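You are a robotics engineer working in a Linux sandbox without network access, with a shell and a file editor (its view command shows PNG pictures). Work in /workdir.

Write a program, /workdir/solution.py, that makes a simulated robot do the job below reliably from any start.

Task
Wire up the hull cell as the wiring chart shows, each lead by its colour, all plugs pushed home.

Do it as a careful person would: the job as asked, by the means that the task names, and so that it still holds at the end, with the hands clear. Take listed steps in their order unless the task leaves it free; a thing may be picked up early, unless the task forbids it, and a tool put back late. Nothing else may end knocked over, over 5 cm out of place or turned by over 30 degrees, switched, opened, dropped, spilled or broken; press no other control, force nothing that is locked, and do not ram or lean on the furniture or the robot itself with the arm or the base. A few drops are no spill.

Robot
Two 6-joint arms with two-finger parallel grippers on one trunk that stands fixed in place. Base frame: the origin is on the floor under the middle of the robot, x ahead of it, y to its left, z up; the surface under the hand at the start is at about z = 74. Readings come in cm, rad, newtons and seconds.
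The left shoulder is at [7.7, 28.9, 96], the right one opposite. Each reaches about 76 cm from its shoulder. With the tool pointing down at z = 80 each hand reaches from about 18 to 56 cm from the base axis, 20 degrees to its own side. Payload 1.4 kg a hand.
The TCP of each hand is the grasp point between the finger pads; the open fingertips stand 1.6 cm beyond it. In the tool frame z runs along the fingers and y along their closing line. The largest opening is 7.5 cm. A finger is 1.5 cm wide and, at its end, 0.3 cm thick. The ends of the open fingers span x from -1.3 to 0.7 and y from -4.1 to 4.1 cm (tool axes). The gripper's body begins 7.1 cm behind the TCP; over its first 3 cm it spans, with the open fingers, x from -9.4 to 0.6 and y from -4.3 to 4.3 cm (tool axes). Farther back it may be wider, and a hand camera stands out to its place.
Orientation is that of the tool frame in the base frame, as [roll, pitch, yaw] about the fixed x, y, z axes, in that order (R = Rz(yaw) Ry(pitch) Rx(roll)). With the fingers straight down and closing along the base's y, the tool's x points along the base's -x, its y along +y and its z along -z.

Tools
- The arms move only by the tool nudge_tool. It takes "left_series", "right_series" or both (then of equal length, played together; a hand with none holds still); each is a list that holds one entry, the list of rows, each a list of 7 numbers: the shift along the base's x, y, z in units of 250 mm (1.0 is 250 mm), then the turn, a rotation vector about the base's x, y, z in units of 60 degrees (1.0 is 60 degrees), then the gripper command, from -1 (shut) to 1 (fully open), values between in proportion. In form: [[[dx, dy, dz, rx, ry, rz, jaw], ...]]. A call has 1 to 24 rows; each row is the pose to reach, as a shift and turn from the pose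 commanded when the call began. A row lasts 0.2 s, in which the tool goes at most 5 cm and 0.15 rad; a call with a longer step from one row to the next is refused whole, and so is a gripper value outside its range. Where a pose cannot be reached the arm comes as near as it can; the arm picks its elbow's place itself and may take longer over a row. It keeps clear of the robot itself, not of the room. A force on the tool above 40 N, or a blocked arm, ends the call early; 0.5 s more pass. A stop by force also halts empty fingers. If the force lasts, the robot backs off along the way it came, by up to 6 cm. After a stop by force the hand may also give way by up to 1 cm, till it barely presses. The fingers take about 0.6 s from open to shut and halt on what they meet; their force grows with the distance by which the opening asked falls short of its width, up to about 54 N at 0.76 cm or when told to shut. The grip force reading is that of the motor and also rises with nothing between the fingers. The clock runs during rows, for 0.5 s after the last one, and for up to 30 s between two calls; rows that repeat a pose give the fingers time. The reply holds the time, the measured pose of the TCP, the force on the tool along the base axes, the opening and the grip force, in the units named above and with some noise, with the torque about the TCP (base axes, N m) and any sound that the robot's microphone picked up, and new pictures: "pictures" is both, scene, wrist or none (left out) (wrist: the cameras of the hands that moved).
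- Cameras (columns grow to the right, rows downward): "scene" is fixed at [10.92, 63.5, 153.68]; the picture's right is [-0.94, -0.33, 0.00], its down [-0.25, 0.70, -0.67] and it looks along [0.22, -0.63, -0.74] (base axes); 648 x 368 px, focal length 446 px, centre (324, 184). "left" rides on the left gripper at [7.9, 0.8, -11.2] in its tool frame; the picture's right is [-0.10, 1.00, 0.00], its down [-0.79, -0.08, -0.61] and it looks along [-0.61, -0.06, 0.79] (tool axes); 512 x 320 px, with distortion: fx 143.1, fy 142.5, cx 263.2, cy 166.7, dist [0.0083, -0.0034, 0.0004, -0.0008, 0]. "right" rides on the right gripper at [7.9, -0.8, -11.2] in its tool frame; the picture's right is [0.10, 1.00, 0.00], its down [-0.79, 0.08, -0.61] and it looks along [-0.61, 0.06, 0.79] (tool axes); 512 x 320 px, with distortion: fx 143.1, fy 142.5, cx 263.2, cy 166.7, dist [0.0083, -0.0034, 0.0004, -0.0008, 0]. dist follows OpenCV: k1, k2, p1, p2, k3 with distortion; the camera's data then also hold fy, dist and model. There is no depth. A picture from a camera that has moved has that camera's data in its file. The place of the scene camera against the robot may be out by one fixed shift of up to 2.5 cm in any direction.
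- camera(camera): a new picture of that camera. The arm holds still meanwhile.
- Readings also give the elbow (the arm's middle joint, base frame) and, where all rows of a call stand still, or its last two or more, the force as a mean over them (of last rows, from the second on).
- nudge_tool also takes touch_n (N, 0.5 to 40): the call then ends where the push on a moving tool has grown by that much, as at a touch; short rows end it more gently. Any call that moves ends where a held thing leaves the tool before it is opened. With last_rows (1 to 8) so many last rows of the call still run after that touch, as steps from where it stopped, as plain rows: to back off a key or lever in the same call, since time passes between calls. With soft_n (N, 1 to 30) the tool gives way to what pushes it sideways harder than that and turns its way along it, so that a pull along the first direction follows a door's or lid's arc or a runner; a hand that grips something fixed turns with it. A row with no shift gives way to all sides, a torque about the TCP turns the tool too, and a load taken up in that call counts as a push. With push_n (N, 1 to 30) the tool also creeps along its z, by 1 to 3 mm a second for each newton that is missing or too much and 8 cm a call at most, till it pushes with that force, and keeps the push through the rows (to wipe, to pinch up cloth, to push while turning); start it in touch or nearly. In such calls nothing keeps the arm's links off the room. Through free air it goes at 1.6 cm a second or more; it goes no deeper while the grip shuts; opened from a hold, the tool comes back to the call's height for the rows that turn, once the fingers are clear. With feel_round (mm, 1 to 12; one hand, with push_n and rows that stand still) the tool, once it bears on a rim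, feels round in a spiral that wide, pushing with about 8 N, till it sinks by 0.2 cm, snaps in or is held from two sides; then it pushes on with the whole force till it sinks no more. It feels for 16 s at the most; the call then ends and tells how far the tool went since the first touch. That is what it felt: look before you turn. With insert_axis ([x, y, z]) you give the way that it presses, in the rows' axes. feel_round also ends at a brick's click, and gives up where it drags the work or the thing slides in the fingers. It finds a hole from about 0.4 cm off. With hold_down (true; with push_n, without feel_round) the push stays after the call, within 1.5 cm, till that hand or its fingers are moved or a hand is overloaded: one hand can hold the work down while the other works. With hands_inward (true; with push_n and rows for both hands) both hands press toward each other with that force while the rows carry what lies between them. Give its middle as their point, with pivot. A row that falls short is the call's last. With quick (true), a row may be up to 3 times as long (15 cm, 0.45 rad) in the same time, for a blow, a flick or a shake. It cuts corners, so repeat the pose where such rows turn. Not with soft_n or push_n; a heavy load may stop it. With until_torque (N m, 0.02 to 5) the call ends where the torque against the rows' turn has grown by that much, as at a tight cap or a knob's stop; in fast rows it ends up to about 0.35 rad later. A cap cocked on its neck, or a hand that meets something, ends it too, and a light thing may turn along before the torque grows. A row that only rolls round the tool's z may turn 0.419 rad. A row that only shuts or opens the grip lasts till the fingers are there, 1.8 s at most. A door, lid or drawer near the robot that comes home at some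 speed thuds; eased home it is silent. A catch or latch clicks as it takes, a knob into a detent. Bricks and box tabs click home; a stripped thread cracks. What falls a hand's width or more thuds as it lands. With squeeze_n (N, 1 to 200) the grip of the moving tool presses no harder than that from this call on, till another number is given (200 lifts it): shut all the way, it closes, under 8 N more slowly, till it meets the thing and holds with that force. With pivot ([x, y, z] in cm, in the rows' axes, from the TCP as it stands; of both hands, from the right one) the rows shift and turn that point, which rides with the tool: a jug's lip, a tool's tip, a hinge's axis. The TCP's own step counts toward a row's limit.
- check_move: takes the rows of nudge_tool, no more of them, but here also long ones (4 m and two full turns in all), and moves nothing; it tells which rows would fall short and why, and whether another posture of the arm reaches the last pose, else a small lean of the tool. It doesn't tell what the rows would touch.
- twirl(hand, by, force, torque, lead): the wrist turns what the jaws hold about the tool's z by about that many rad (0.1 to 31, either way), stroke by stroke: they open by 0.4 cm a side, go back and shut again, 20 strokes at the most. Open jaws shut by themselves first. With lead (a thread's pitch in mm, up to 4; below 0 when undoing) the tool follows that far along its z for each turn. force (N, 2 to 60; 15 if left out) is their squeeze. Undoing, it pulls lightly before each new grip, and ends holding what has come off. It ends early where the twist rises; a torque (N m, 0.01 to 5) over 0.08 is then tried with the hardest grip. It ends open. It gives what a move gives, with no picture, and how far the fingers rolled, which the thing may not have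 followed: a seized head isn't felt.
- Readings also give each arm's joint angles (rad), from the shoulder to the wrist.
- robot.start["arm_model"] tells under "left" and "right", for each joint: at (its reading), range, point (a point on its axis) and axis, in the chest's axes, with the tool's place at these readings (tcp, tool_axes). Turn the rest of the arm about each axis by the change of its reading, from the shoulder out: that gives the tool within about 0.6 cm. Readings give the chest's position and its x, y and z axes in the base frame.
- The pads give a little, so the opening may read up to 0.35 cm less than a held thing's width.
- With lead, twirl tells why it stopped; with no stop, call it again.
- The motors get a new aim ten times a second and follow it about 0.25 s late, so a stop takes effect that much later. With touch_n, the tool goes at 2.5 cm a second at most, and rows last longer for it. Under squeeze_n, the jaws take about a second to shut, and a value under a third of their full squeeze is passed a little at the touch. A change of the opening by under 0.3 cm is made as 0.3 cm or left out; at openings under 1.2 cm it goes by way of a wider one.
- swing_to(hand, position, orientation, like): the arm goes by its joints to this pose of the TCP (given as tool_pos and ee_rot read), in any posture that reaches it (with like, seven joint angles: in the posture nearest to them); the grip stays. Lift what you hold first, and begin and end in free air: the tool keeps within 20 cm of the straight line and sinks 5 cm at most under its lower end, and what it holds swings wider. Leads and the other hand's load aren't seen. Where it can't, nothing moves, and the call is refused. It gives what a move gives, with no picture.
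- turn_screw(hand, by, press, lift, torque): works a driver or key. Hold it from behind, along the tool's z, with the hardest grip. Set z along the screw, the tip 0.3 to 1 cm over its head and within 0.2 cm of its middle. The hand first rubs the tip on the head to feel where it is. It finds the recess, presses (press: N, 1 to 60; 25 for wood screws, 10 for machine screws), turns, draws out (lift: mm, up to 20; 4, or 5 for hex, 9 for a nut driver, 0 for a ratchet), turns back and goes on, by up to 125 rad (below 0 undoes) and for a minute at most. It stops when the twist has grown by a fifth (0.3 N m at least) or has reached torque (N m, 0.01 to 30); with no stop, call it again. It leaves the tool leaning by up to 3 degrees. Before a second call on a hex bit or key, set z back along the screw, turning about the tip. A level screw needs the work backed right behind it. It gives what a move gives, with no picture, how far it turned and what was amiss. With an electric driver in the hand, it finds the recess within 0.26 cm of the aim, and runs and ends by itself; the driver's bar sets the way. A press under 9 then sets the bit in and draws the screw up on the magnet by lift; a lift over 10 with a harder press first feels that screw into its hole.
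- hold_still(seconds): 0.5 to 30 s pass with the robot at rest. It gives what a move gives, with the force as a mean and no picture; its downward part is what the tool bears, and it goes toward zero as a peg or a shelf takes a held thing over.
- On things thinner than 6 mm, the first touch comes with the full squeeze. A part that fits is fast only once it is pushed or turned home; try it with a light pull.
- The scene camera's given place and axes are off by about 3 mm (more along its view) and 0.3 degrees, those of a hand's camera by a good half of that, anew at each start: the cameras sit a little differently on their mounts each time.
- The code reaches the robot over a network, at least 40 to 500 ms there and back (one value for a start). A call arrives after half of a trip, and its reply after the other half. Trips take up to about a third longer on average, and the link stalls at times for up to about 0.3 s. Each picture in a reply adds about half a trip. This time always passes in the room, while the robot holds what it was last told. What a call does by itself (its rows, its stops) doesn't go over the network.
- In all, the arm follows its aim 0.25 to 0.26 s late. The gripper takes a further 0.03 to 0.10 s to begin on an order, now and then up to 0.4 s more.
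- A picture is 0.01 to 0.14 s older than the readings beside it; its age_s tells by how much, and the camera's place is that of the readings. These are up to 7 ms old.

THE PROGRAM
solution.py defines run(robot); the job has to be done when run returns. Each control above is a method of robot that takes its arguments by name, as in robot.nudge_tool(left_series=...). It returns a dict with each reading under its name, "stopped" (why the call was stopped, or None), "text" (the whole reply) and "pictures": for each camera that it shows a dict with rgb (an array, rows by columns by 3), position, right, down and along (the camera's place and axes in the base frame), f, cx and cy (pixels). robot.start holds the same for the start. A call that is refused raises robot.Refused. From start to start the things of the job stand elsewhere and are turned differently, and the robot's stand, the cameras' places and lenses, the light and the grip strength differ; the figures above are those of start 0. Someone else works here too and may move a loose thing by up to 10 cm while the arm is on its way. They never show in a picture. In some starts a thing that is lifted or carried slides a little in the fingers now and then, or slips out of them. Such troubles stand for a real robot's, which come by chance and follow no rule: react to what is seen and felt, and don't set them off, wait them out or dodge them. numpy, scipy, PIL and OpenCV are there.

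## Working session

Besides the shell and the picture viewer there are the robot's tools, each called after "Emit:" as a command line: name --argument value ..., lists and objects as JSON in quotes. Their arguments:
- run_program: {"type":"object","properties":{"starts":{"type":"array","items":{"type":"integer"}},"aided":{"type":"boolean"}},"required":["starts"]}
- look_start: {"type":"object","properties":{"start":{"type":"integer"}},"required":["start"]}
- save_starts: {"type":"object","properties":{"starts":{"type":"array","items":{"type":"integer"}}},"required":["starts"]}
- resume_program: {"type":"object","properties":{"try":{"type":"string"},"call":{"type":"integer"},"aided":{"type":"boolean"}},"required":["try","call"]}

Start 0 reads:
time: 0.0
left_tool_pos: [31.25, 11.57, 99.31]
left_ee_rot: [-3.129, 0.0, 3.136]
left_ft_force: [0.2, 0.8, -0.5]
left_moment: [-0.01, 0.06, 0.0]
left_finger_gap: 7.5
left_grip_force: 0.0
left_joint angles: [0.553, 0.291, 0.0, 1.436, 1.405, 1.56, 0.548]
left_elbow: [14.21, 25.0, 121.31]
right_tool_pos: [31.41, -11.16, 99.25]
right_ee_rot: [3.129, 0.0, 3.142]
right_ft_force: [0.2, -0.4, -0.1]
right_moment: [0.01, -0.01, 0.04]
right_finger_gap: 7.5
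right_grip_force: 0.1
right_joint angles: [0.559, 0.307, 0.0, 1.421, 1.408, 1.56, 0.559]
right_elbow: [14.5, -24.69, 121.2]
chest position: [-0.01, -0.0, 95.98]
chest axes: [[1.0, 0.0, 0.0], [0.0, 1.0, 0.0], [0.0, 0.0, 1.0]]
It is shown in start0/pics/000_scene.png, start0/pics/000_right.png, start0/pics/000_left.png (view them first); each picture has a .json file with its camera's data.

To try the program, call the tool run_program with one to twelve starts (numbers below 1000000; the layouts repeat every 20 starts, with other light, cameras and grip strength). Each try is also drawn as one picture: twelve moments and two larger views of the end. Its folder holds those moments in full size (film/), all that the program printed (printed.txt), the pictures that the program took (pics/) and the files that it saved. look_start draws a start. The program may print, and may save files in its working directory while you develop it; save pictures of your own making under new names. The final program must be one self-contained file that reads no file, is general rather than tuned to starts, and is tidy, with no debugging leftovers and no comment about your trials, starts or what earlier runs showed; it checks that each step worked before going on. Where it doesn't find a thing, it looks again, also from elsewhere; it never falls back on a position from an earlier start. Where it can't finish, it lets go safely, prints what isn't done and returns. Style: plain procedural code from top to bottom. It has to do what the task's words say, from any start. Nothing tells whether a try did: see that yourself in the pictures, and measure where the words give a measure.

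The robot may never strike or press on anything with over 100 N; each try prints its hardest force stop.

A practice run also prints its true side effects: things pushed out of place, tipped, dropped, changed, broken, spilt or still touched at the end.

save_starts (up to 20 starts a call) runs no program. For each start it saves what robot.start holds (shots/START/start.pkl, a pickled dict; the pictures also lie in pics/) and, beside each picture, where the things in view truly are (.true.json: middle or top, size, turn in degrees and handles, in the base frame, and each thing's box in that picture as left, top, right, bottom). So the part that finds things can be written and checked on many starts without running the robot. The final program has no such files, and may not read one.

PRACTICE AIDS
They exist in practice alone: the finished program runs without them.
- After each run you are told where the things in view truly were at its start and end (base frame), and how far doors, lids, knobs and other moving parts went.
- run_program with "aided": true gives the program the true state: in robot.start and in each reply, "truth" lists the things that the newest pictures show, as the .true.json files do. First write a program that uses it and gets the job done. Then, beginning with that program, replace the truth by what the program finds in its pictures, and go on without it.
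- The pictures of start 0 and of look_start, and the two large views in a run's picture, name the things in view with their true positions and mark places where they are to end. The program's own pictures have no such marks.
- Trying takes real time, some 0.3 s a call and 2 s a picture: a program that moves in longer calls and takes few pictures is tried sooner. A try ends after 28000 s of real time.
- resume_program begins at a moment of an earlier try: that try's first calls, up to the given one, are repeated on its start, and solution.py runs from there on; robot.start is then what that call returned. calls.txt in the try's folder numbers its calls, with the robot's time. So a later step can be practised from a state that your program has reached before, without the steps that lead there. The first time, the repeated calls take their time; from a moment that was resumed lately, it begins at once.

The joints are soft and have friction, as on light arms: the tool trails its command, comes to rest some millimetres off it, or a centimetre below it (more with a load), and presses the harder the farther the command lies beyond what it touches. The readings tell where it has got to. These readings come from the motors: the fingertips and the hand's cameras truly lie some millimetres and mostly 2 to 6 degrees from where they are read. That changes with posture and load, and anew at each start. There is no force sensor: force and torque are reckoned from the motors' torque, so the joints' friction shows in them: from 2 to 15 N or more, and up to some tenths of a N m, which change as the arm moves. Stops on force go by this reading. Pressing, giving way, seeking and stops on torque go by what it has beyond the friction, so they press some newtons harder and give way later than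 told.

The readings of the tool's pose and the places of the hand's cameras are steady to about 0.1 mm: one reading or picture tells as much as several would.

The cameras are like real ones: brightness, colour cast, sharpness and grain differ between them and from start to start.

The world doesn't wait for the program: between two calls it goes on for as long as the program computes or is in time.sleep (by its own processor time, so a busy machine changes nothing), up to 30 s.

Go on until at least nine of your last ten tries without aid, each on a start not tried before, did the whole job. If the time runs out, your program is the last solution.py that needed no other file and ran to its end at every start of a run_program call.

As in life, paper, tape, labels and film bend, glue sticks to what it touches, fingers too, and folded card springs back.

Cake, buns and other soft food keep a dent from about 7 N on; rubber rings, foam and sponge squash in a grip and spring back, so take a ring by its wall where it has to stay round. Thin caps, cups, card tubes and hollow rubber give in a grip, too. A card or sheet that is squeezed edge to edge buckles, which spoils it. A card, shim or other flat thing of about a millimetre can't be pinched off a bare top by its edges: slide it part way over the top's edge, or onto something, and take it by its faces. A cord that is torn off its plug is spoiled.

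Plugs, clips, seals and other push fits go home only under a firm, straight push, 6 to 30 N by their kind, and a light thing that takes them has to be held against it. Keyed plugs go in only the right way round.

```bash
cd /workdir; ls -laR . | head -50; cat start0/pics/*.json; nproc; python3 -c "import cv2, scipy, numpy, sys; print(cv2.__version__, scipy.__version__, numpy.__version__, sys.version)"; pip list 2>/dev/null
```

```text
.:
total 16
drwxr-xr-x  4 agent agent 4096 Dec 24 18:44 .
drwxr-xr-x 22 root  root  4096 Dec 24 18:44 ..
drwxr-xr-x  2 agent agent 4096 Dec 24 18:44 pics
drwxr-xr-x  3 agent agent 4096 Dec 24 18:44 start0

./pics:
total 8
drwxr-xr-x 2 agent agent 4096 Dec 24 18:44 .
drwxr-xr-x 4 agent agent 4096 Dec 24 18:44 ..

./start0:
total 12
drwxr-xr-x 3 agent agent 4096 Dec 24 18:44 .
drwxr-xr-x 4 agent agent 4096 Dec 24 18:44 ..
drwxr-xr-x 2 agent agent 4096 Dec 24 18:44 pics

./start0/pics:
total 916
drwxr-xr-x 2 agent agent   4096 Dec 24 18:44 .
drwxr-xr-x 3 agent agent   4096 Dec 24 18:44 ..
-rw-r--r-- 1 agent agent    273 Jan  1  1970 000_left.json
-rw-r--r-- 1 agent agent 278524 Jan  1  1970 000_left.png
-rw-r--r-- 1 agent agent    273 Jan  1  1970 000_right.json
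-rw-r--r-- 1 agent agent 276618 Jan  1  1970 000_right.png
-rw-r--r-- 1 agent agent    195 Jan  1  1970 000_scene.json
-rw-r--r-- 1 agent agent 358368 Jan  1  1970 000_scene.png
{"position": [23.32, 12.56, 110.56], "right": [0.1022, 0.9947, -0.0115], "down": [0.7866, -0.0737, 0.613], "along": [0.6089, -0.0717, -0.79], "f": 143.1, "cx": 263.2, "cy": 166.7, "fy": 142.5, "dist": [0.0083, -0.0034, 0.0004, -0.0008, 0], "model": "radial", "age_s": 0.07}{"position": [23.51, -12.09, 110.4], "right": [-0.0981, 0.9951, 0.0115], "down": [0.7877, 0.0706, 0.6121], "along": [0.6083, 0.0692, -0.7908], "f": 143.1, "cx": 263.2, "cy": 166.7, "fy": 142.5, "dist": [0.0083, -0.0034, 0.0004, -0.0008, 0], "model": "radial", "age_s": 0.1}{"position": [10.92, 63.5, 153.68], "right": [-0.9431, -0.3324, 0.0], "down": [-0.2464, 0.699, -0.6713], "along": [0.2232, -0.6331, -0.7412], "f": 445.7, "cx": 324.0, "cy": 184.0, "age_s": 0.073}2
4.12.0 1.16.1 2.3.5 3.13.15 (main, Aug  5 2026, 12:25:43) [GCC 15.3.0]
```

View /workdir/start0/pics/000_scene.png

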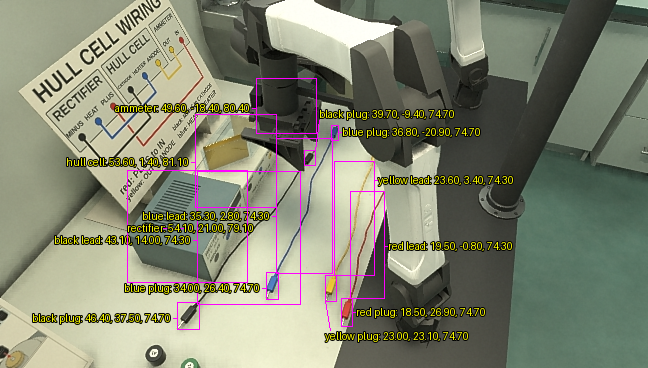

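View /workdir/start0/pics/000_right.png

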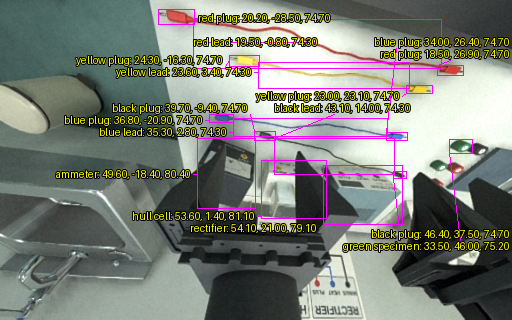

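View /workdir/start0/pics/000_left.png

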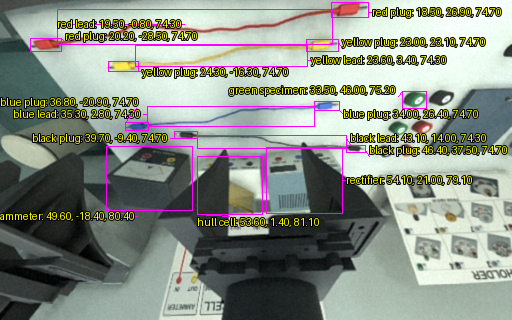

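Emit:
save_starts --starts '[0,1,2,3,4,5,6,7,8,9,10,11,12,13,14,15,16,17,18,19]'

```text
shots/0: start.pkl, pics/000_scene.true.json, pics/000_right.true.json, pics/000_left.true.json
shots/1: start.pkl, pics/000_scene.true.json, pics/000_right.true.json, pics/000_left.true.json
shots/2: start.pkl, pics/000_scene.true.json, pics/000_right.true.json, pics/000_left.true.json
shots/3: start.pkl, pics/000_scene.true.json, pics/000_right.true.json, pics/000_left.true.json
shots/4: start.pkl, pics/000_scene.true.json, pics/000_right.true.json, pics/000_left.true.json
shots/5: start.pkl, pics/000_scene.true.json, pics/000_right.true.json, pics/000_left.true.json
shots/6: start.pkl, pics/000_scene.true.json, pics/000_right.true.json, pics/000_left.true.json
shots/7: start.pkl, pics/000_scene.true.json, pics/000_right.true.json, pics/000_left.true.json
shots/8: start.pkl, pics/000_scene.true.json, pics/000_right.true.json, pics/000_left.true.json
shots/9: start.pkl, pics/000_scene.true.json, pics/000_right.true.json, pics/000_left.true.json
shots/10: start.pkl, pics/000_scene.true.json, pics/000_right.true.json, pics/000_left.true.json
shots/11: start.pkl, pics/000_scene.true.json, pics/000_right.true.json, pics/000_left.true.json
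shots/12: start.pkl, pics/000_scene.true.json, pics/000_right.true.json, pics/000_left.true.json
shots/13: start.pkl, pics/000_scene.true.json, pics/000_right.true.json, pics/000_left.true.json
shots/14: start.pkl, pics/000_scene.true.json, pics/000_right.true.json, pics/000_left.true.json
shots/15: start.pkl, pics/000_scene.true.json, pics/000_right.true.json, pics/000_left.true.json
shots/16: start.pkl, pics/000_scene.true.json, pics/000_right.true.json, pics/000_left.true.json
shots/17: start.pkl, pics/000_scene.true.json, pics/000_right.true.json, pics/000_left.true.json
shots/18: start.pkl, pics/000_scene.true.json, pics/000_right.true.json, pics/000_left.true.json
shots/19: start.pkl, pics/000_scene.true.json, pics/000_right.true.json, pics/000_left.true.json
```

Emit:
look_start --start 1

```text
time: 0.0
left_tool_pos: [31.38, 12.04, 99.24]
left_ee_rot: [3.14, 0.009, 3.141]
left_ft_force: [-0.7, -0.4, 0.8]
left_moment: [0.01, 0.0, -0.04]
left_finger_gap: 7.49
left_grip_force: 0.0
left_joint angles: [0.546, 0.286, 0.0, 1.445, 1.403, 1.578, 0.546]
left_elbow: [14.11, 25.1, 121.28]
right_tool_pos: [32.55, -21.72, 99.19]
right_ee_rot: [3.14, -0.021, -3.141]
right_ft_force: [-0.4, -0.8, -0.4]
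right_moment: [0.02, -0.01, -0.02]
right_finger_gap: 7.49
right_grip_force: 0.2
right_joint angles: [0.258, 0.204, 0.0, 1.557, 1.401, 1.564, 0.258]
right_elbow: [13.11, -28.11, 121.9]
chest position: [0.0, 0.01, 96.02]
chest axes: [[1.0, -0.0004, 0.0], [0.0004, 1.0, 0.0], [0.0, 0.0, 1.0]]
pictures: runs/002_start1/pics/000_scene.png, runs/002_start1/pics/000_right.png, runs/002_start1/pics/000_left.png
```

```bash
cd /workdir; ls shots/0/pics; cat shots/0/pics/000_scene.true.json; echo; python3 -c "
import pickle
d=pickle.load(open('shots/0/start.pkl','rb'))
for k,v in d.items():
    if k=='pictures':
        for c,p in v.items(): print(c,{a:(b if a!='rgb' else b.shape) for a,b in p.items()})
    else: print(k,repr(v))
"
```

```text
000_left.json
000_left.png
000_left.true.json
000_right.json
000_right.png
000_right.true.json
000_scene.json
000_scene.png
000_scene.true.json
{"time_s": 0.0, "things": [{"name": "red lead", "centre": [19.5, -0.8, 74.3], "corners": [[20.1, -25.8, 74.7], [20.1, -25.8, 74.7], [18.6, 24.2, 74.7], [18.6, 24.2, 74.7]], "top_z": 74.7, "box": [350, 191, 384, 298]}, {"name": "red plug", "centre": [18.5, 26.9, 74.7], "size": [1.4, 1.4, 5.8], "yaw": 66.0, "tilt": 90, "foot_top_z": [74.0, 75.4], "box": [341, 298, 352, 326]}, {"name": "red plug", "centre": [20.2, -28.5, 74.7], "size": [1.4, 1.4, 5.8], "yaw": 100.0, "tilt": 90, "foot_top_z": [74.0, 75.4]}, {"name": "yellow lead", "centre": [23.6, 3.4, 74.3], "corners": [[24.2, -13.6, 74.7], [24.2, -13.6, 74.7], [23.0, 20.4, 74.7], [23.0, 20.4, 74.7]], "top_z": 74.7, "box": [334, 161, 374, 275]}, {"name": "yellow plug", "centre": [23.0, 23.1, 74.7], "size": [1.4, 1.4, 5.8], "yaw": 125.0, "tilt": 90, "foot_top_z": [74.0, 75.4], "box": [325, 275, 336, 301]}, {"name": "yellow plug", "centre": [24.3, -16.3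, 74.7], "size": [1.4, 1.4, 5.8], "yaw": 102.0, "tilt": 90, "foot_top_z": [74.0, 75.4]}, {"name": "black lead", "centre": [43.1, 14.0, 74.3], "corners": [[40.1, -6.8, 74.7], [46.0, 34.8, 74.7], [46.0, 34.8, 74.7], [40.1, -6.8, 74.7]], "top_z": 74.7, "box": [197, 171, 300, 304]}, {"name": "black plug", "centre": [46.4, 37.5, 74.7], "size": [1.4, 1.4, 5.8], "yaw": 7.0, "tilt": 90, "foot_top_z": [74.0, 75.4], "box": [177, 302, 199, 329]}, {"name": "black plug", "centre": [39.7, -9.4, 74.7], "size": [1.4, 1.4, 5.8], "yaw": 56.0, "tilt": 90, "foot_top_z": [74.0, 75.4], "box": [304, 150, 315, 165]}, {"name": "blue lead", "centre": [35.3, 2.8, 74.3], "corners": [[36.6, -18.2, 74.7], [36.6, -18.2, 74.7], [34.2, 23.7, 74.7], [34.2, 23.7, 74.7]], "top_z": 74.7, "box": [276, 138, 332, 273]}, {"name": "blue plug", "centre": [34.0, 26.4, 74.7], "size": [1.4, 1.4, 5.8], "yaw": 97.0, "tilt": 90, "foot_top_z": [74.0, 75.4], "box": [266, 272, 278, 299]}, {"name": "blue plug", "centre": [36.8, -20.9, 74.7], "size": [1.4, 1.4, 5.8], "yaw": 95.0, "tilt": 90, "foot_top_z": [74.0, 75.4], "box": [331, 125, 338, 140]}, {"name": "ammeter", "centre": [49.6, -18.4, 80.4], "size": [12.5, 11.0, 12.8], "yaw": -106.0, "tilt": 0, "foot_top_z": [74.0, 86.8], "box": [256, 78, 316, 133]}, {"name": "rectifier", "centre": [54.1, 21.0, 79.1], "size": [18.0, 16.0, 10.3], "yaw": -87.0, "tilt": 0, "foot_top_z": [74.0, 84.3], "box": [127, 170, 247, 282]}, {"name": "hull cell", "centre": [53.6, 1.4, 81.1], "size": [17.0, 12.0, 14.2], "yaw": -91.0, "tilt": 0, "foot_top_z": [74.0, 88.2], "box": [195, 114, 276, 207]}, {"name": "green specimen", "centre": [33.5, 46.0, 75.2], "size": [3.0, 3.0, 2.4], "yaw": 58.0, "tilt": 0, "foot_top_z": [74.0, 76.4]}]}
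stopped None
text 'time: 0.0\nleft_tool_pos: [31.25, 11.57, 99.31]\nleft_ee_rot: [-3.129, 0.0, 3.136]\nleft_ft_force: [0.2, 0.8, -0.5]\nleft_moment: [-0.01, 0.06, 0.0]\nleft_finger_gap: 7.5\nleft_grip_force: 0.0\nleft_joint angles: [0.553, 0.291, 0.0, 1.436, 1.405, 1.56, 0.548]\nleft_elbow: [14.21, 25.0, 121.31]\nright_tool_pos: [31.41, -11.16, 99.25]\nright_ee_rot: [3.129, 0.0, 3.142]\nright_ft_force: [0.2, -0.4, -0.1]\nright_moment: [0.01, -0.01, 0.04]\nright_finger_gap: 7.5\nright_grip_force: 0.1\nright_joint angles: [0.559, 0.307, 0.0, 1.421, 1.408, 1.56, 0.559]\nright_elbow: [14.5, -24.69, 121.2]\nchest position: [-0.01, -0.0, 95.98]\nchest axes: [[1.0, 0.0, 0.0], [0.0, 1.0, 0.0], [0.0, 0.0, 1.0]]'
time 0.0
left_tool_pos [31.25, 11.57, 99.31]
left_ee_rot [-3.129, 0.0, 3.136]
left_ft_force [0.2, 0.8, -0.5]
left_moment [-0.01, 0.06, 0.0]
left_finger_gap 7.5
left_grip_force 0.0
left_joint angles [0.553, 0.291, 0.0, 1.436, 1.405, 1.56, 0.548]
left_elbow [14.21, 25.0, 121.31]
right_tool_pos [31.41, -11.16, 99.25]
right_ee_rot [3.129, 0.0, 3.142]
right_ft_force [0.2, -0.4, -0.1]
right_moment [0.01, -0.01, 0.04]
right_finger_gap 7.5
right_grip_force 0.1
right_joint angles [0.559, 0.307, 0.0, 1.421, 1.408, 1.56, 0.559]
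right_elbow [14.5, -24.69, 121.2]
chest position [-0.01, -0.0, 95.98]
chest axes [[1.0, 0.0, 0.0], [0.0, 1.0, 0.0], [0.0, 0.0, 1.0]]
scene {'position': array([ 10.92,  63.5 , 153.68]), 'right': array([-0.9431, -0.3324,  0.    ]), 'down': array([-0.2464,  0.699 , -0.6713]), 'along': array([ 0.2232, -0.6331, -0.7412]), 'f': 445.7, 'cx': 324.0, 'cy': 184.0, 'age_s': 0.073, 'rgb': (368, 648, 3)}
right {'position': array([ 23.51, -12.09, 110.4 ]), 'right': array([-0.0981,  0.9951,  0.0115]), 'down': array([0.7877, 0.0706, 0.6121]), 'along': array([ 0.6083,  0.0692, -0.7908]), 'f': 143.1, 'cx': 263.2, 'cy': 166.7, 'fy': 142.5, 'dist': array([ 0.0083, -0.0034,  0.0004, -0.0008,  0.    ]), 'model': 'radial', 'age_s': 0.1, 'rgb': (320, 512, 3)}
left {'position': array([ 23.32,  12.56, 110.56]), 'right': array([ 0.1022,  0.9947, -0.0115]), 'down': array([ 0.7866, -0.0737,  0.613 ]), 'along': array([ 0.6089, -0.0717, -0.79  ]), 'f': 143.1, 'cx': 263.2, 'cy': 166.7, 'fy': 142.5, 'dist': array([ 0.0083, -0.0034,  0.0004, -0.0008,  0.    ]), 'model': 'radial', 'age_s': 0.07, 'rgb': (320, 512, 3)}
arm_model {'left': {'at': [0.55257, 0.29217, 0.0, 1.4371, 1.40551, 1.56102, 0.54768], 'range': [[-2.58309, 3.01942], [-1.53589, 2.05949], [0.0, 0.0], [0.03491, 3.05433], [-1.53589, 1.53589], [0.03491, 3.10669], [-2.05949, 2.05949]], 'point': [[6.0, 30.0, -4.09], [7.7, 28.95, 0.0], [7.7, 28.95, 0.0], [14.17, 24.96, 25.28], [35.57, 11.76, 27.34], [38.98, 9.67, 19.97], [35.62, 11.7, 16.41]], 'axis': [[0.0, 0.0, -1.0], [0.5248, 0.8512, 0.0], [0.0, 0.0, 0.0], [0.5248, 0.8512, 0.0], [0.5248, 0.8512, 0.0], [0.8512, -0.5248, 0.0068], [-0.0007, 0.0119, 0.9999]], 'slides': [False, False, False, False, False, False, False], 'tcp': [31.23, 11.56, 3.31], 'tool_axes': [[-1.0, 0.0048, -0.0007], [0.0048, 0.9999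, -0.0119], [0.0007, -0.0119, -0.9999]]}, 'right': {'at': [0.55885, 0.307, 0.0, 1.42, 1.40848, 1.56102, 0.55816], 'range': [[-2.58309, 3.01942], [-1.53589, 2.05949], [0.0, 0.0], [0.03491, 3.05433], [-1.53589, 1.53589], [0.03491, 3.10669], [-2.05949, 2.05949]], 'point': [[6.0, -30.0, -4.09], [7.69, -28.94, 0.0], [7.69, -28.94, 0.0], [14.46, -24.71, 25.17], [35.77, -11.38, 27.28], [39.16, -9.26, 19.91], [35.81, -11.32, 16.35]], 'axis': [[0.0, 0.0, 1.0], [-0.5303, 0.8478, 0.0], [0.0, 0.0, 0.0], [-0.5303, 0.8478, 0.0], [-0.5303, 0.8478, 0.0], [-0.8478, -0.5303, -0.0061], [-0.0001, 0.0116, -0.9999]], 'slides': [False, False, False, False, False, False, False], 'tcp': [31.41, -11.17, 3.25], 'tool_axes': [[-1.0, -0.0008, 0.0], [-0.0008, 0.9999, 0.0116], [-0.0001, 0.0116, -0.9999]]}}
```

```bash
cd /workdir; mkdir -p tmp; python3 -c "
import cv2,numpy as np
for g in range(0,20,6):
    ims=[cv2.imread(f'shots/{i}/pics/000_scene.png') for i in range(g,min(20,g+6))]
    while len(ims)<6: ims.append(ims[0]*0)
    cv2.imwrite(f'tmp/sc{g}.png',np.vstack([np.hstack(ims[i:i+2]) for i in (0,2,4)]))
"
```

```text
(no output)
```

View /workdir/tmp/sc0.png

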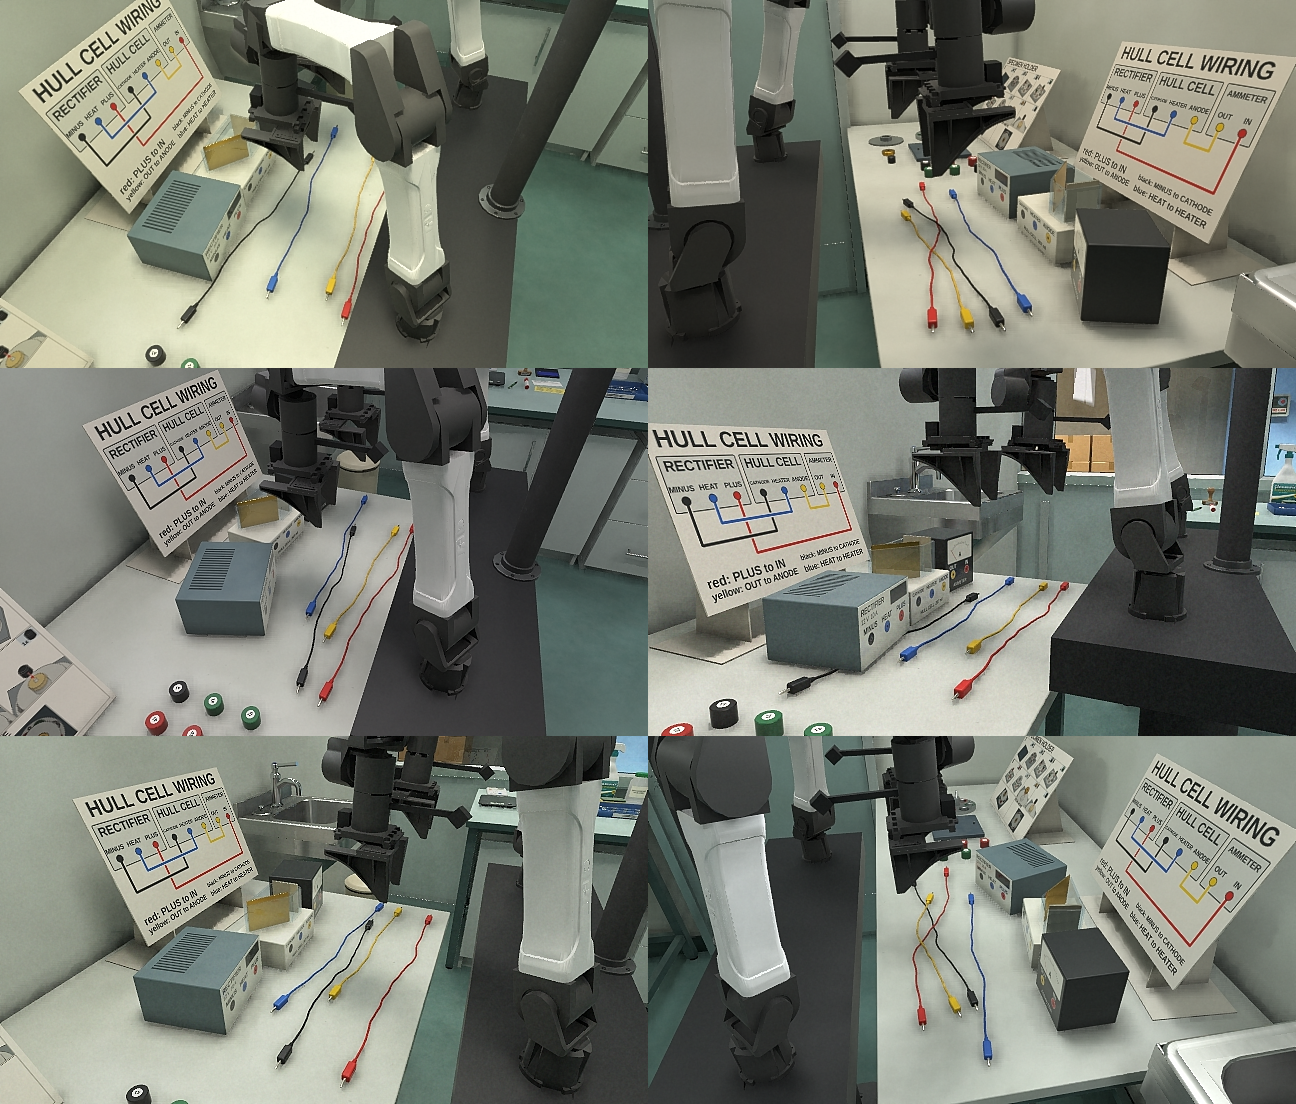

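View /workdir/tmp/sc6.png

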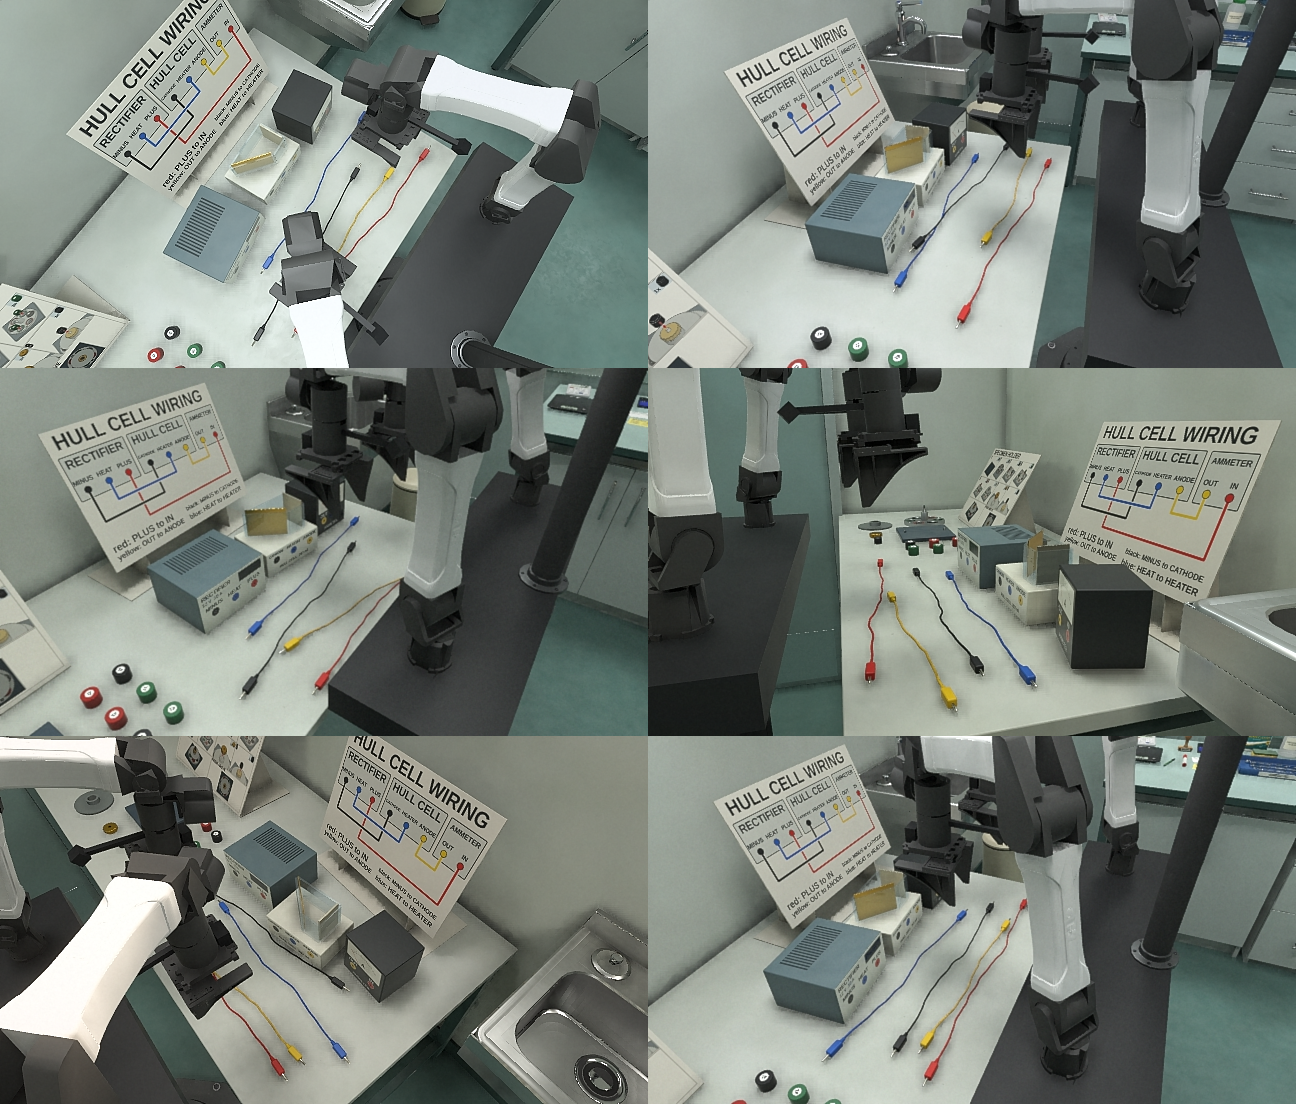

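View /workdir/tmp/sc12.png

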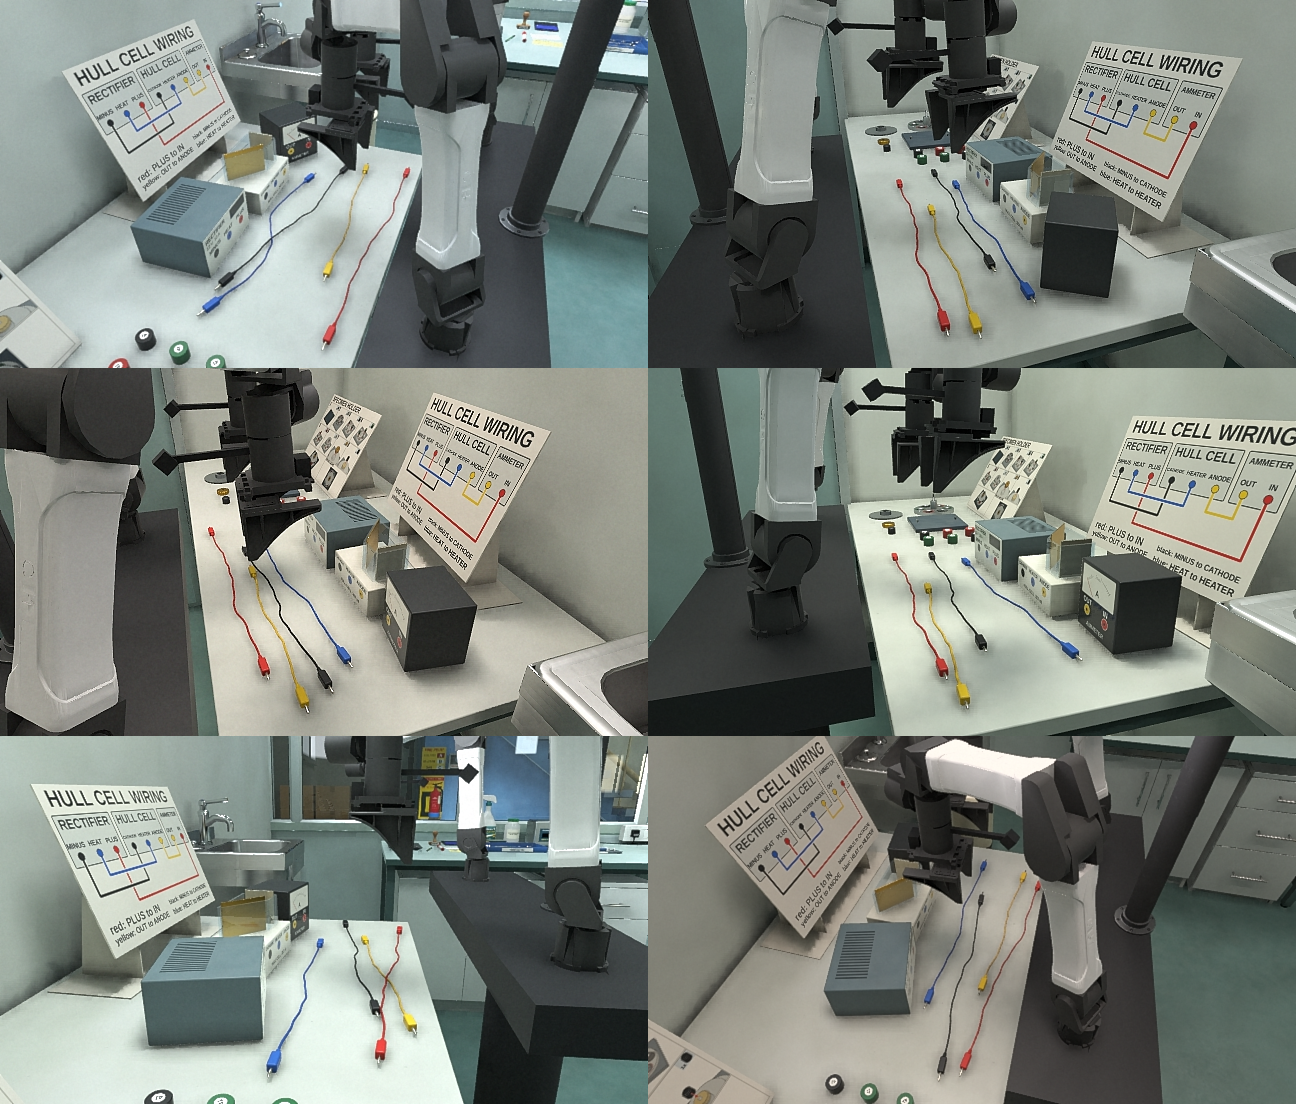

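```bash
cd /workdir; python3 -c "
import json,pickle
for i in range(20):
    T={}
    for c in ('scene','left','right'):
        for t in json.load(open(f'shots/{i}/pics/000_{c}.true.json'))['things']:
            T[(t['name'],tuple(t['centre']))]=t
    d=pickle.load(open(f'shots/{i}/start.pkl','rb'))
    print(i,'L',d['left_tool_pos'],'R',d['right_tool_pos'],'sh',d['arm_model']['left']['point'][0],d['chest position'], 'f',d['pictures']['scene']['f'],d['pictures']['left']['f'],d['pictures']['left']['rgb'].shape)
    print('   ',' '.join(f\"{t['name'][:4]}{t['centre'][:2]}{t['yaw']:.0f}\" for k,t in sorted(T.items()) if t['name'] in ('ammeter','rectifier','hull cell')))
    print('   ',' '.join(f\"{t['name'][:3]}{t['centre']}\" for k,t in sorted(T.items()) if 'plug' in t['name']))
"
```

```text
0 L [31.25, 11.57, 99.31] R [31.41, -11.16, 99.25] sh [6.0, 30.0, -4.09] [-0.01, -0.0, 95.98] f 445.7 143.1 (320, 512, 3)
    amme[49.6, -18.4]-106 hull[53.6, 1.4]-91 rect[54.1, 21.0]-87
    bla[39.7, -9.4, 74.7] bla[46.4, 37.5, 74.7] blu[34.0, 26.4, 74.7] blu[36.8, -20.9, 74.7] red[18.5, 26.9, 74.7] red[20.2, -28.5, 74.7] yel[23.0, 23.1, 74.7] yel[24.3, -16.3, 74.7]
1 L [31.38, 12.04, 99.24] R [32.55, -21.72, 99.19] sh [6.0, 30.0, -4.09] [0.0, 0.01, 96.02] f 465.4 143.1 (320, 512, 3)
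    amme[59.3, -23.9]-111 hull[61.0, -3.6]-88 rect[61.2, 17.7]-84
    bla[34.7, 22.5, 74.7] bla[40.5, -24.3, 74.7] blu[45.6, -22.2, 74.7] blu[46.0, 25.2, 74.7] red[31.5, -21.9, 74.7] red[39.9, 32.6, 74.7] yel[33.2, 15.7, 74.7] yel[36.3, -23.4, 74.7]
2 L [30.85, 12.34, 99.27] R [30.03, -14.43, 99.22] sh [6.0, 30.0, -4.09] [0.01, -0.0, 96.01] f 397.0 143.1 (320, 512, 3)
    amme[50.1, -23.2]-102 hull[52.8, -4.9]-97 rect[49.7, 18.3]-72
    bla[28.7, 31.1, 74.7] bla[33.2, -16.1, 74.7] blu[33.4, 15.0, 74.7] blu[34.5, -32.4, 74.7] red[18.1, -22.8, 74.7] red[23.7, 32.3, 74.7] yel[22.4, -19.7, 74.7] yel[27.5, 19.3, 74.7]
3 L [32.34, 22.45, 99.24] R [27.17, -2.31, 99.2] sh [6.0, 30.0, -4.09] [0.01, 0.02, 95.99] f 505.5 143.1 (320, 512, 3)
    amme[55.2, -7.6]-97 hull[53.8, 11.0]-89 rect[53.9, 31.0]-83
    bla[43.9, -0.5, 74.7] bla[50.0, 46.5, 74.8] blu[40.7, -16.0, 74.7] blu[41.6, 31.4, 74.7] red[27.6, -16.7, 74.7] red[29.1, 38.6, 74.7] yel[32.1, -14.6, 74.7] yel[33.3, 24.8, 74.7]
4 L [30.88, 12.51, 99.35] R [30.03, -15.27, 101.72] sh [6.0, 30.0, -4.09] [0.0, 0.0, 95.99] f 412.8 143.1 (320, 512, 3)
    amme[62.0, -17.0]-81 hull[59.0, 0.7]-88 rect[62.8, 22.4]-81
    bla[41.7, -16.7, 74.7] bla[42.2, 30.7, 74.7] blu[41.9, -27.5, 74.7] blu[48.7, 19.4, 74.7] red[28.1, -25.2, 74.7] red[31.4, 30.1, 74.7] yel[36.5, -26.6, 74.7] yel[40.3, 12.6, 74.7]
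5 L [25.39, 9.77, 102.22] R [25.35, -10.45, 101.63] sh [6.0, 30.0, -4.09] [0.0, -0.0, 96.0] f 425.9 143.1 (320, 512, 3)
    amme[55.0, -17.0]-90 hull[57.1, 0.9]-99 rect[55.5, 23.7]-73
    bla[28.6, 33.4, 74.7] bla[36.4, -13.3, 74.7] blu[36.6, -25.3, 74.7] blu[42.6, 21.7, 74.7] red[26.6, -16.0, 74.7] red[38.3, 37.0, 74.7] yel[32.3, 23.9, 74.7] yel[32.9, -14.3, 74.7]
6 L [26.61, 6.72, 99.31] R [30.54, -24.93, 99.26] sh [6.0, 30.0, -4.09] [-0.02, -0.01, 96.0] f 395.8 143.1 (320, 512, 3)
    amme[58.8, -27.6]-81 hull[59.1, -10.0]-86 rect[57.1, 11.4]-80
    bla[35.2, 24.8, 74.7] bla[38.5, -22.5, 74.7] blu[43.5, 10.1, 74.7] blu[45.7, -37.3, 74.7] red[26.1, -37.5, 74.7] red[28.2, 17.9, 74.7] yel[31.0, -27.7, 74.7] yel[31.6, 11.7, 74.7]
7 L [30.84, 12.48, 99.27] R [31.3, -11.33, 99.21] sh [6.0, 30.0, -4.09] [-0.0, -0.01, 96.0] f 396.0 143.1 (320, 512, 3)
    amme[59.7, -17.7]-95 hull[61.3, -0.5]-88 rect[62.0, 21.0]-87
    bla[42.0, -26.4, 74.7] bla[51.2, 20.1, 74.7] blu[49.1, -16.9, 74.7] blu[50.5, 30.5, 74.7] red[28.9, -20.4, 74.7] red[36.4, 34.5, 74.7] yel[35.0, -24.6, 74.7] yel[37.6, 14.5, 74.7]
8 L [27.63, 19.12, 101.56] R [26.81, -4.4, 99.25] sh [6.0, 30.0, -4.09] [-0.01, 0.01, 96.02] f 425.1 143.1 (320, 512, 3)
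    amme[54.2, -7.2]-95 hull[53.6, 10.4]-98 rect[55.4, 31.1]-93
    bla[32.0, 44.9, 74.7] bla[39.1, -2.0, 74.7] blu[40.5, 34.0, 74.7] blu[44.9, -13.2, 74.7] red[22.0, 36.9, 74.7] red[24.3, -18.4, 74.7] yel[19.6, -4.1, 74.7] yel[31.8, 33.2, 74.7]
9 L [26.6, 6.28, 99.29] R [28.88, -16.61, 99.2] sh [6.0, 30.0, -4.09] [0.0, -0.0, 96.0] f 459.5 143.1 (320, 512, 3)
    amme[62.9, -28.5]-105 hull[61.3, -8.7]-89 rect[60.6, 12.5]-89
    bla[41.4, 18.5, 74.7] bla[42.8, -28.9, 74.7] blu[48.5, 13.7, 74.7] blu[48.9, -33.7, 74.7] red[27.5, -26.5, 74.7] red[33.7, 28.5, 74.7] yel[33.7, 3.2, 74.7] yel[37.0, -36.1, 74.7]
10 L [30.52, 13.7, 99.15] R [26.01, -8.56, 99.19] sh [6.0, 30.0, -4.09] [0.0, 0.0, 96.01] f 412.2 143.1 (320, 512, 3)
    amme[63.5, -16.0]-92 hull[57.6, 1.9]-80 rect[61.5, 22.9]-84
    bla[44.9, 33.6, 74.7] bla[54.1, -12.9, 74.7] blu[44.3, -24.7, 74.7] blu[45.5, 22.6, 74.7] red[32.7, -19.5, 74.7] red[34.7, 35.8, 74.7] yel[31.5, 19.4, 74.7] yel[37.0, -19.5, 74.7]
11 L [31.19, 11.55, 99.33] R [30.44, -13.55, 99.23] sh [6.0, 30.0, -4.09] [0.01, -0.01, 96.0] f 434.1 143.1 (320, 512, 3)
    amme[54.5, -16.9]-93 hull[56.0, 1.3]-85 rect[56.6, 22.0]-86
    bla[35.5, -17.0, 74.7] bla[35.5, 30.4, 74.7] blu[41.0, -11.1, 74.7] blu[46.2, 36.0, 74.7] red[27.5, 33.4, 74.7] red[27.7, -22.0, 74.7] yel[29.1, -11.5, 74.7] yel[31.2, 27.8, 74.7]
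12 L [26.16, 7.6, 99.3] R [28.82, -16.87, 99.23] sh [6.0, 30.0, -4.09] [-0.01, 0.02, 95.99] f 414.6 143.1 (320, 512, 3)
    amme[56.5, -25.6]-122 hull[56.5, -4.3]-88 rect[59.0, 16.6]-86
    bla[38.1, -21.9, 74.7] bla[47.3, 24.6, 74.7] blu[45.5, -14.7, 74.7] blu[46.6, 30.8, 74.7] red[21.8, -26.3, 74.7] red[23.8, 29.0, 74.7] yel[29.3, 15.0, 74.7] yel[32.8, -24.3, 74.7]
13 L [25.56, 9.12, 101.88] R [31.16, -12.22, 99.22] sh [6.0, 30.0, -4.09] [-0.02, 0.0, 96.01] f 420.4 143.1 (320, 512, 3)
    amme[52.1, -18.9]-123 hull[54.9, 0.7]-91 rect[56.0, 22.1]-86
    bla[38.8, -12.0, 74.7] bla[39.7, 35.4, 74.7] blu[41.7, -21.9, 74.7] blu[43.1, 25.5, 74.7] red[26.9, -24.6, 74.7] red[29.2, 30.8, 74.7] yel[31.2, -26.5, 74.7] yel[33.6, 12.9, 74.7]
14 L [27.95, 27.79, 99.18] R [26.92, -3.67, 99.26] sh [6.0, 30.0, -4.09] [-0.01, -0.01, 96.0] f 412.1 143.1 (320, 512, 3)
    amme[55.5, -7.2]-98 hull[54.8, 11.3]-88 rect[55.3, 31.3]-89
    bla[30.7, 36.7, 74.7] bla[36.1, -10.4, 74.7] blu[35.3, 40.8, 74.7] blu[41.0, -6.3, 74.7] red[23.4, 50.9, 74.7] red[27.2, -4.4, 74.7] yel[30.6, 26.7, 74.7] yel[31.6, -12.7, 74.7]
15 L [26.81, 6.11, 99.37] R [28.12, -18.03, 101.7] sh [6.0, 30.0, -4.09] [0.01, -0.0, 95.98] f 459.7 143.1 (320, 512, 3)
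    amme[59.8, -26.4]-93 hull[56.8, -8.6]-92 rect[55.7, 11.7]-88
    bla[35.2, -23.0, 74.7] bla[36.9, 24.3, 74.7] blu[44.0, 17.3, 74.7] blu[48.1, -29.9, 74.7] red[27.2, -28.7, 74.7] red[27.6, 26.7, 74.7] yel[28.4, -36.1, 74.7] yel[31.5, 3.2, 74.7]
16 L [28.96, 16.55, 99.24] R [28.49, -43.29, 99.0] sh [6.0, 30.0, -4.09] [-0.01, 0.0, 96.0] f 434.8 143.1 (320, 512, 3)
    amme[56.7, -13.3]-105 hull[59.0, 5.1]-97 rect[59.2, 28.1]-78
    bla[33.5, 24.7, 74.7] bla[40.7, -22.2, 74.7] blu[45.7, -6.3, 74.7] blu[46.8, 41.1, 74.7] red[26.6, -18.1, 74.7] red[32.9, 36.9, 74.7] yel[28.2, 29.2, 74.7] yel[35.4, -9.5, 74.7]
17 L [31.3, 11.65, 99.35] R [31.52, -11.56, 99.24] sh [6.0, 30.0, -4.09] [-0.0, 0.0, 96.0] f 402.7 143.1 (320, 512, 3)
    amme[53.3, -16.6]-82 hull[50.5, 1.0]-90 rect[49.1, 21.9]-74
    bla[29.2, 37.7, 74.7] bla[32.3, -9.6, 74.7] blu[34.8, -23.7, 74.7] blu[36.5, 23.6, 74.7] red[17.8, -19.0, 74.7] red[25.0, 35.9, 74.7] yel[22.6, -21.7, 74.7] yel[25.8, 17.6, 74.7]
18 L [25.89, 8.54, 99.21] R [29.29, -15.86, 99.26] sh [6.0, 30.0, -4.09] [-0.02, -0.01, 95.99] f 464.6 143.1 (320, 512, 3)
    amme[56.7, -24.3]-104 hull[60.2, -4.9]-94 rect[63.2, 16.0]-87
    bla[41.5, -12.8, 74.7] bla[51.7, 33.3, 74.7] blu[39.2, -28.6, 74.7] blu[46.4, 17.9, 74.7] red[29.2, 27.3, 74.7] red[36.0, -26.3, 74.7] yel[26.8, -29.5, 74.7] yel[37.6, 8.5, 74.7]
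19 L [32.04, 22.98, 99.19] R [26.38, -6.56, 99.24] sh [6.0, 30.0, -4.09] [0.01, 0.02, 96.0] f 505.5 143.1 (320, 512, 3)
    amme[52.2, -10.6]-81 hull[53.4, 6.7]-88 rect[57.2, 26.3]-88
    bla[32.5, -1.6, 74.7] bla[45.6, 40.9, 74.7] blu[40.1, -15.8, 74.7] blu[41.5, 31.2, 74.7] red[25.5, -19.0, 74.7] red[31.9, 36.0, 74.7] yel[31.9, 18.9, 74.7] yel[32.5, -20.4, 74.7]
```

```bash
cd /workdir; python3 -c "
import cv2,numpy as np
a=cv2.imread('shots/3/pics/000_scene.png')[180:340,180:420]
b=cv2.imread('shots/15/pics/000_scene.png')[140:350,260:575]
c=cv2.imread('shots/14/pics/000_scene.png')[0:210,130:370]
a=cv2.resize(a,None,fx=5,fy=5,interpolation=cv2.INTER_CUBIC)
b=cv2.resize(b,None,fx=4,fy=4,interpolation=cv2.INTER_CUBIC)
c=cv2.resize(c,None,fx=4,fy=4,interpolation=cv2.INTER_CUBIC)
cv2.imwrite('tmp/a.png',a);cv2.imwrite('tmp/b.png',b);cv2.imwrite('tmp/c.png',c)
"; pip list 2>/dev/null; python3 -c "help('modules')" 2>/dev/null | tr -s ' \n' ' ' | fold -w 200 | head -40; which gcc g++ cc
```

```text
 Please wait a moment while I gather a list of all available modules... OpenGL _stat fcntl readline PIL _statistics filecmp reprlib __future__ _string fileinput resource __hello__ _strptime fnmatch rl
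completer __phello__ _struct fractions robot_link _abc _suggestions fsspec runpy _aix_support _symtable ftplib sched _android_support _sysconfig functools scipy _apple_support _sysconfigdata__linux_x8
6_64-linux-gnu gc secrets _ast _testbuffer genericpath select _asyncio _testcapi getopt selectors _bisect _testclinic getpass shelve _blake2 _testclinic_limited gettext shlex _bz2 _testexternalinspect
ion glfw shutil _codecs _testimportmultiple glob signal _codecs_cn _testinternalcapi graphlib site _codecs_hk _testlimitedcapi grp smtplib _codecs_iso2022 _testmultiphase gzip socket _codecs_jp _tests
inglephase hashlib socketserver _codecs_kr _thread heapq sqlite3 _codecs_tw _threading_local hmac sre_compile _collections _tokenize html sre_constants _collections_abc _tracemalloc http sre_parse _co
lorize _typing idlelib ssl _compat_pickle _uuid imaplib stat _compression _warnings importlib statistics _contextvars _weakref importlib_resources string _csv _weakrefset inspect stringprep _ctypes _x
xtestfuzz io struct _ctypes_test _zoneinfo ipaddress subprocess _curses abc itertools symtable _curses_panel absl json sys _datetime antigravity keyword sysconfig _dbm argparse linecache syslog _decim
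al array locale tabnanny _elementtree ast logging tarfile _functools asyncio lzma tempfile _gdbm atexit mailbox termios _hashlib base64 marshal test _heapq bdb math textwrap _imp binascii mimetypes th
is _interpchannels bisect mmap threading _interpqueues builtins modulefinder time _interpreters bz2 mujoco timeit _io cProfile multiprocessing tkinter _ios_support calendar netrc token _json cmath ntp
ath tokenize _locale cmd nturl2path tomllib _lsprof code numbers trace _lzma codecs numpy traceback _markupbase codeop opcode tracemalloc _md5 collections operator tty _multibytecodec colorsys optpars
e turtle _multiprocessing compileall os turtledemo _opcode concurrent pathlib types _opcode_metadata configparser pdb typing _operator contextlib pickle typing_extensions _osx_support contextvars pick
letools unicodedata _pickle copy pkgutil unittest _posixshmem copyreg platform urllib _posixsubprocess csv plistlib uuid _py_abc ctypes poplib venv _pydatetime curses posix warnings _pydecimal cv2 pos
ixpath wave _pyio dataclasses pprint weakref _pylong datetime profile webbrowser _pyrepl dbm pstats wsgiref _queue decimal pty xml _random difflib pwd xmlrpc _sha1 dis py_compile xxlimited _sha2 docte
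st pyclbr xxlimited_35 _sha3 email pydoc xxsubtype _signal encodings pydoc_data zipapp _sitebuiltins ensurepip pyexpat zipfile _socket enum queue zipimport _sqlite3 errno quopri zipp _sre etils random
 zlib _ssl faulthandler re zoneinfo Enter any module name to get more help. Or, type "modules spam" to search for modules whose name or summary contain the string "spam". which: no gcc in (/usr/local/sbin:/usr/local/bin:/usr/sbin:/usr/bin:/sbin:/bin)
which: no g++ in (/usr/local/sbin:/usr/local/bin:/usr/sbin:/usr/bin:/sbin:/bin)
which: no cc in (/usr/local/sbin:/usr/local/bin:/usr/sbin:/usr/bin:/sbin:/bin)
```

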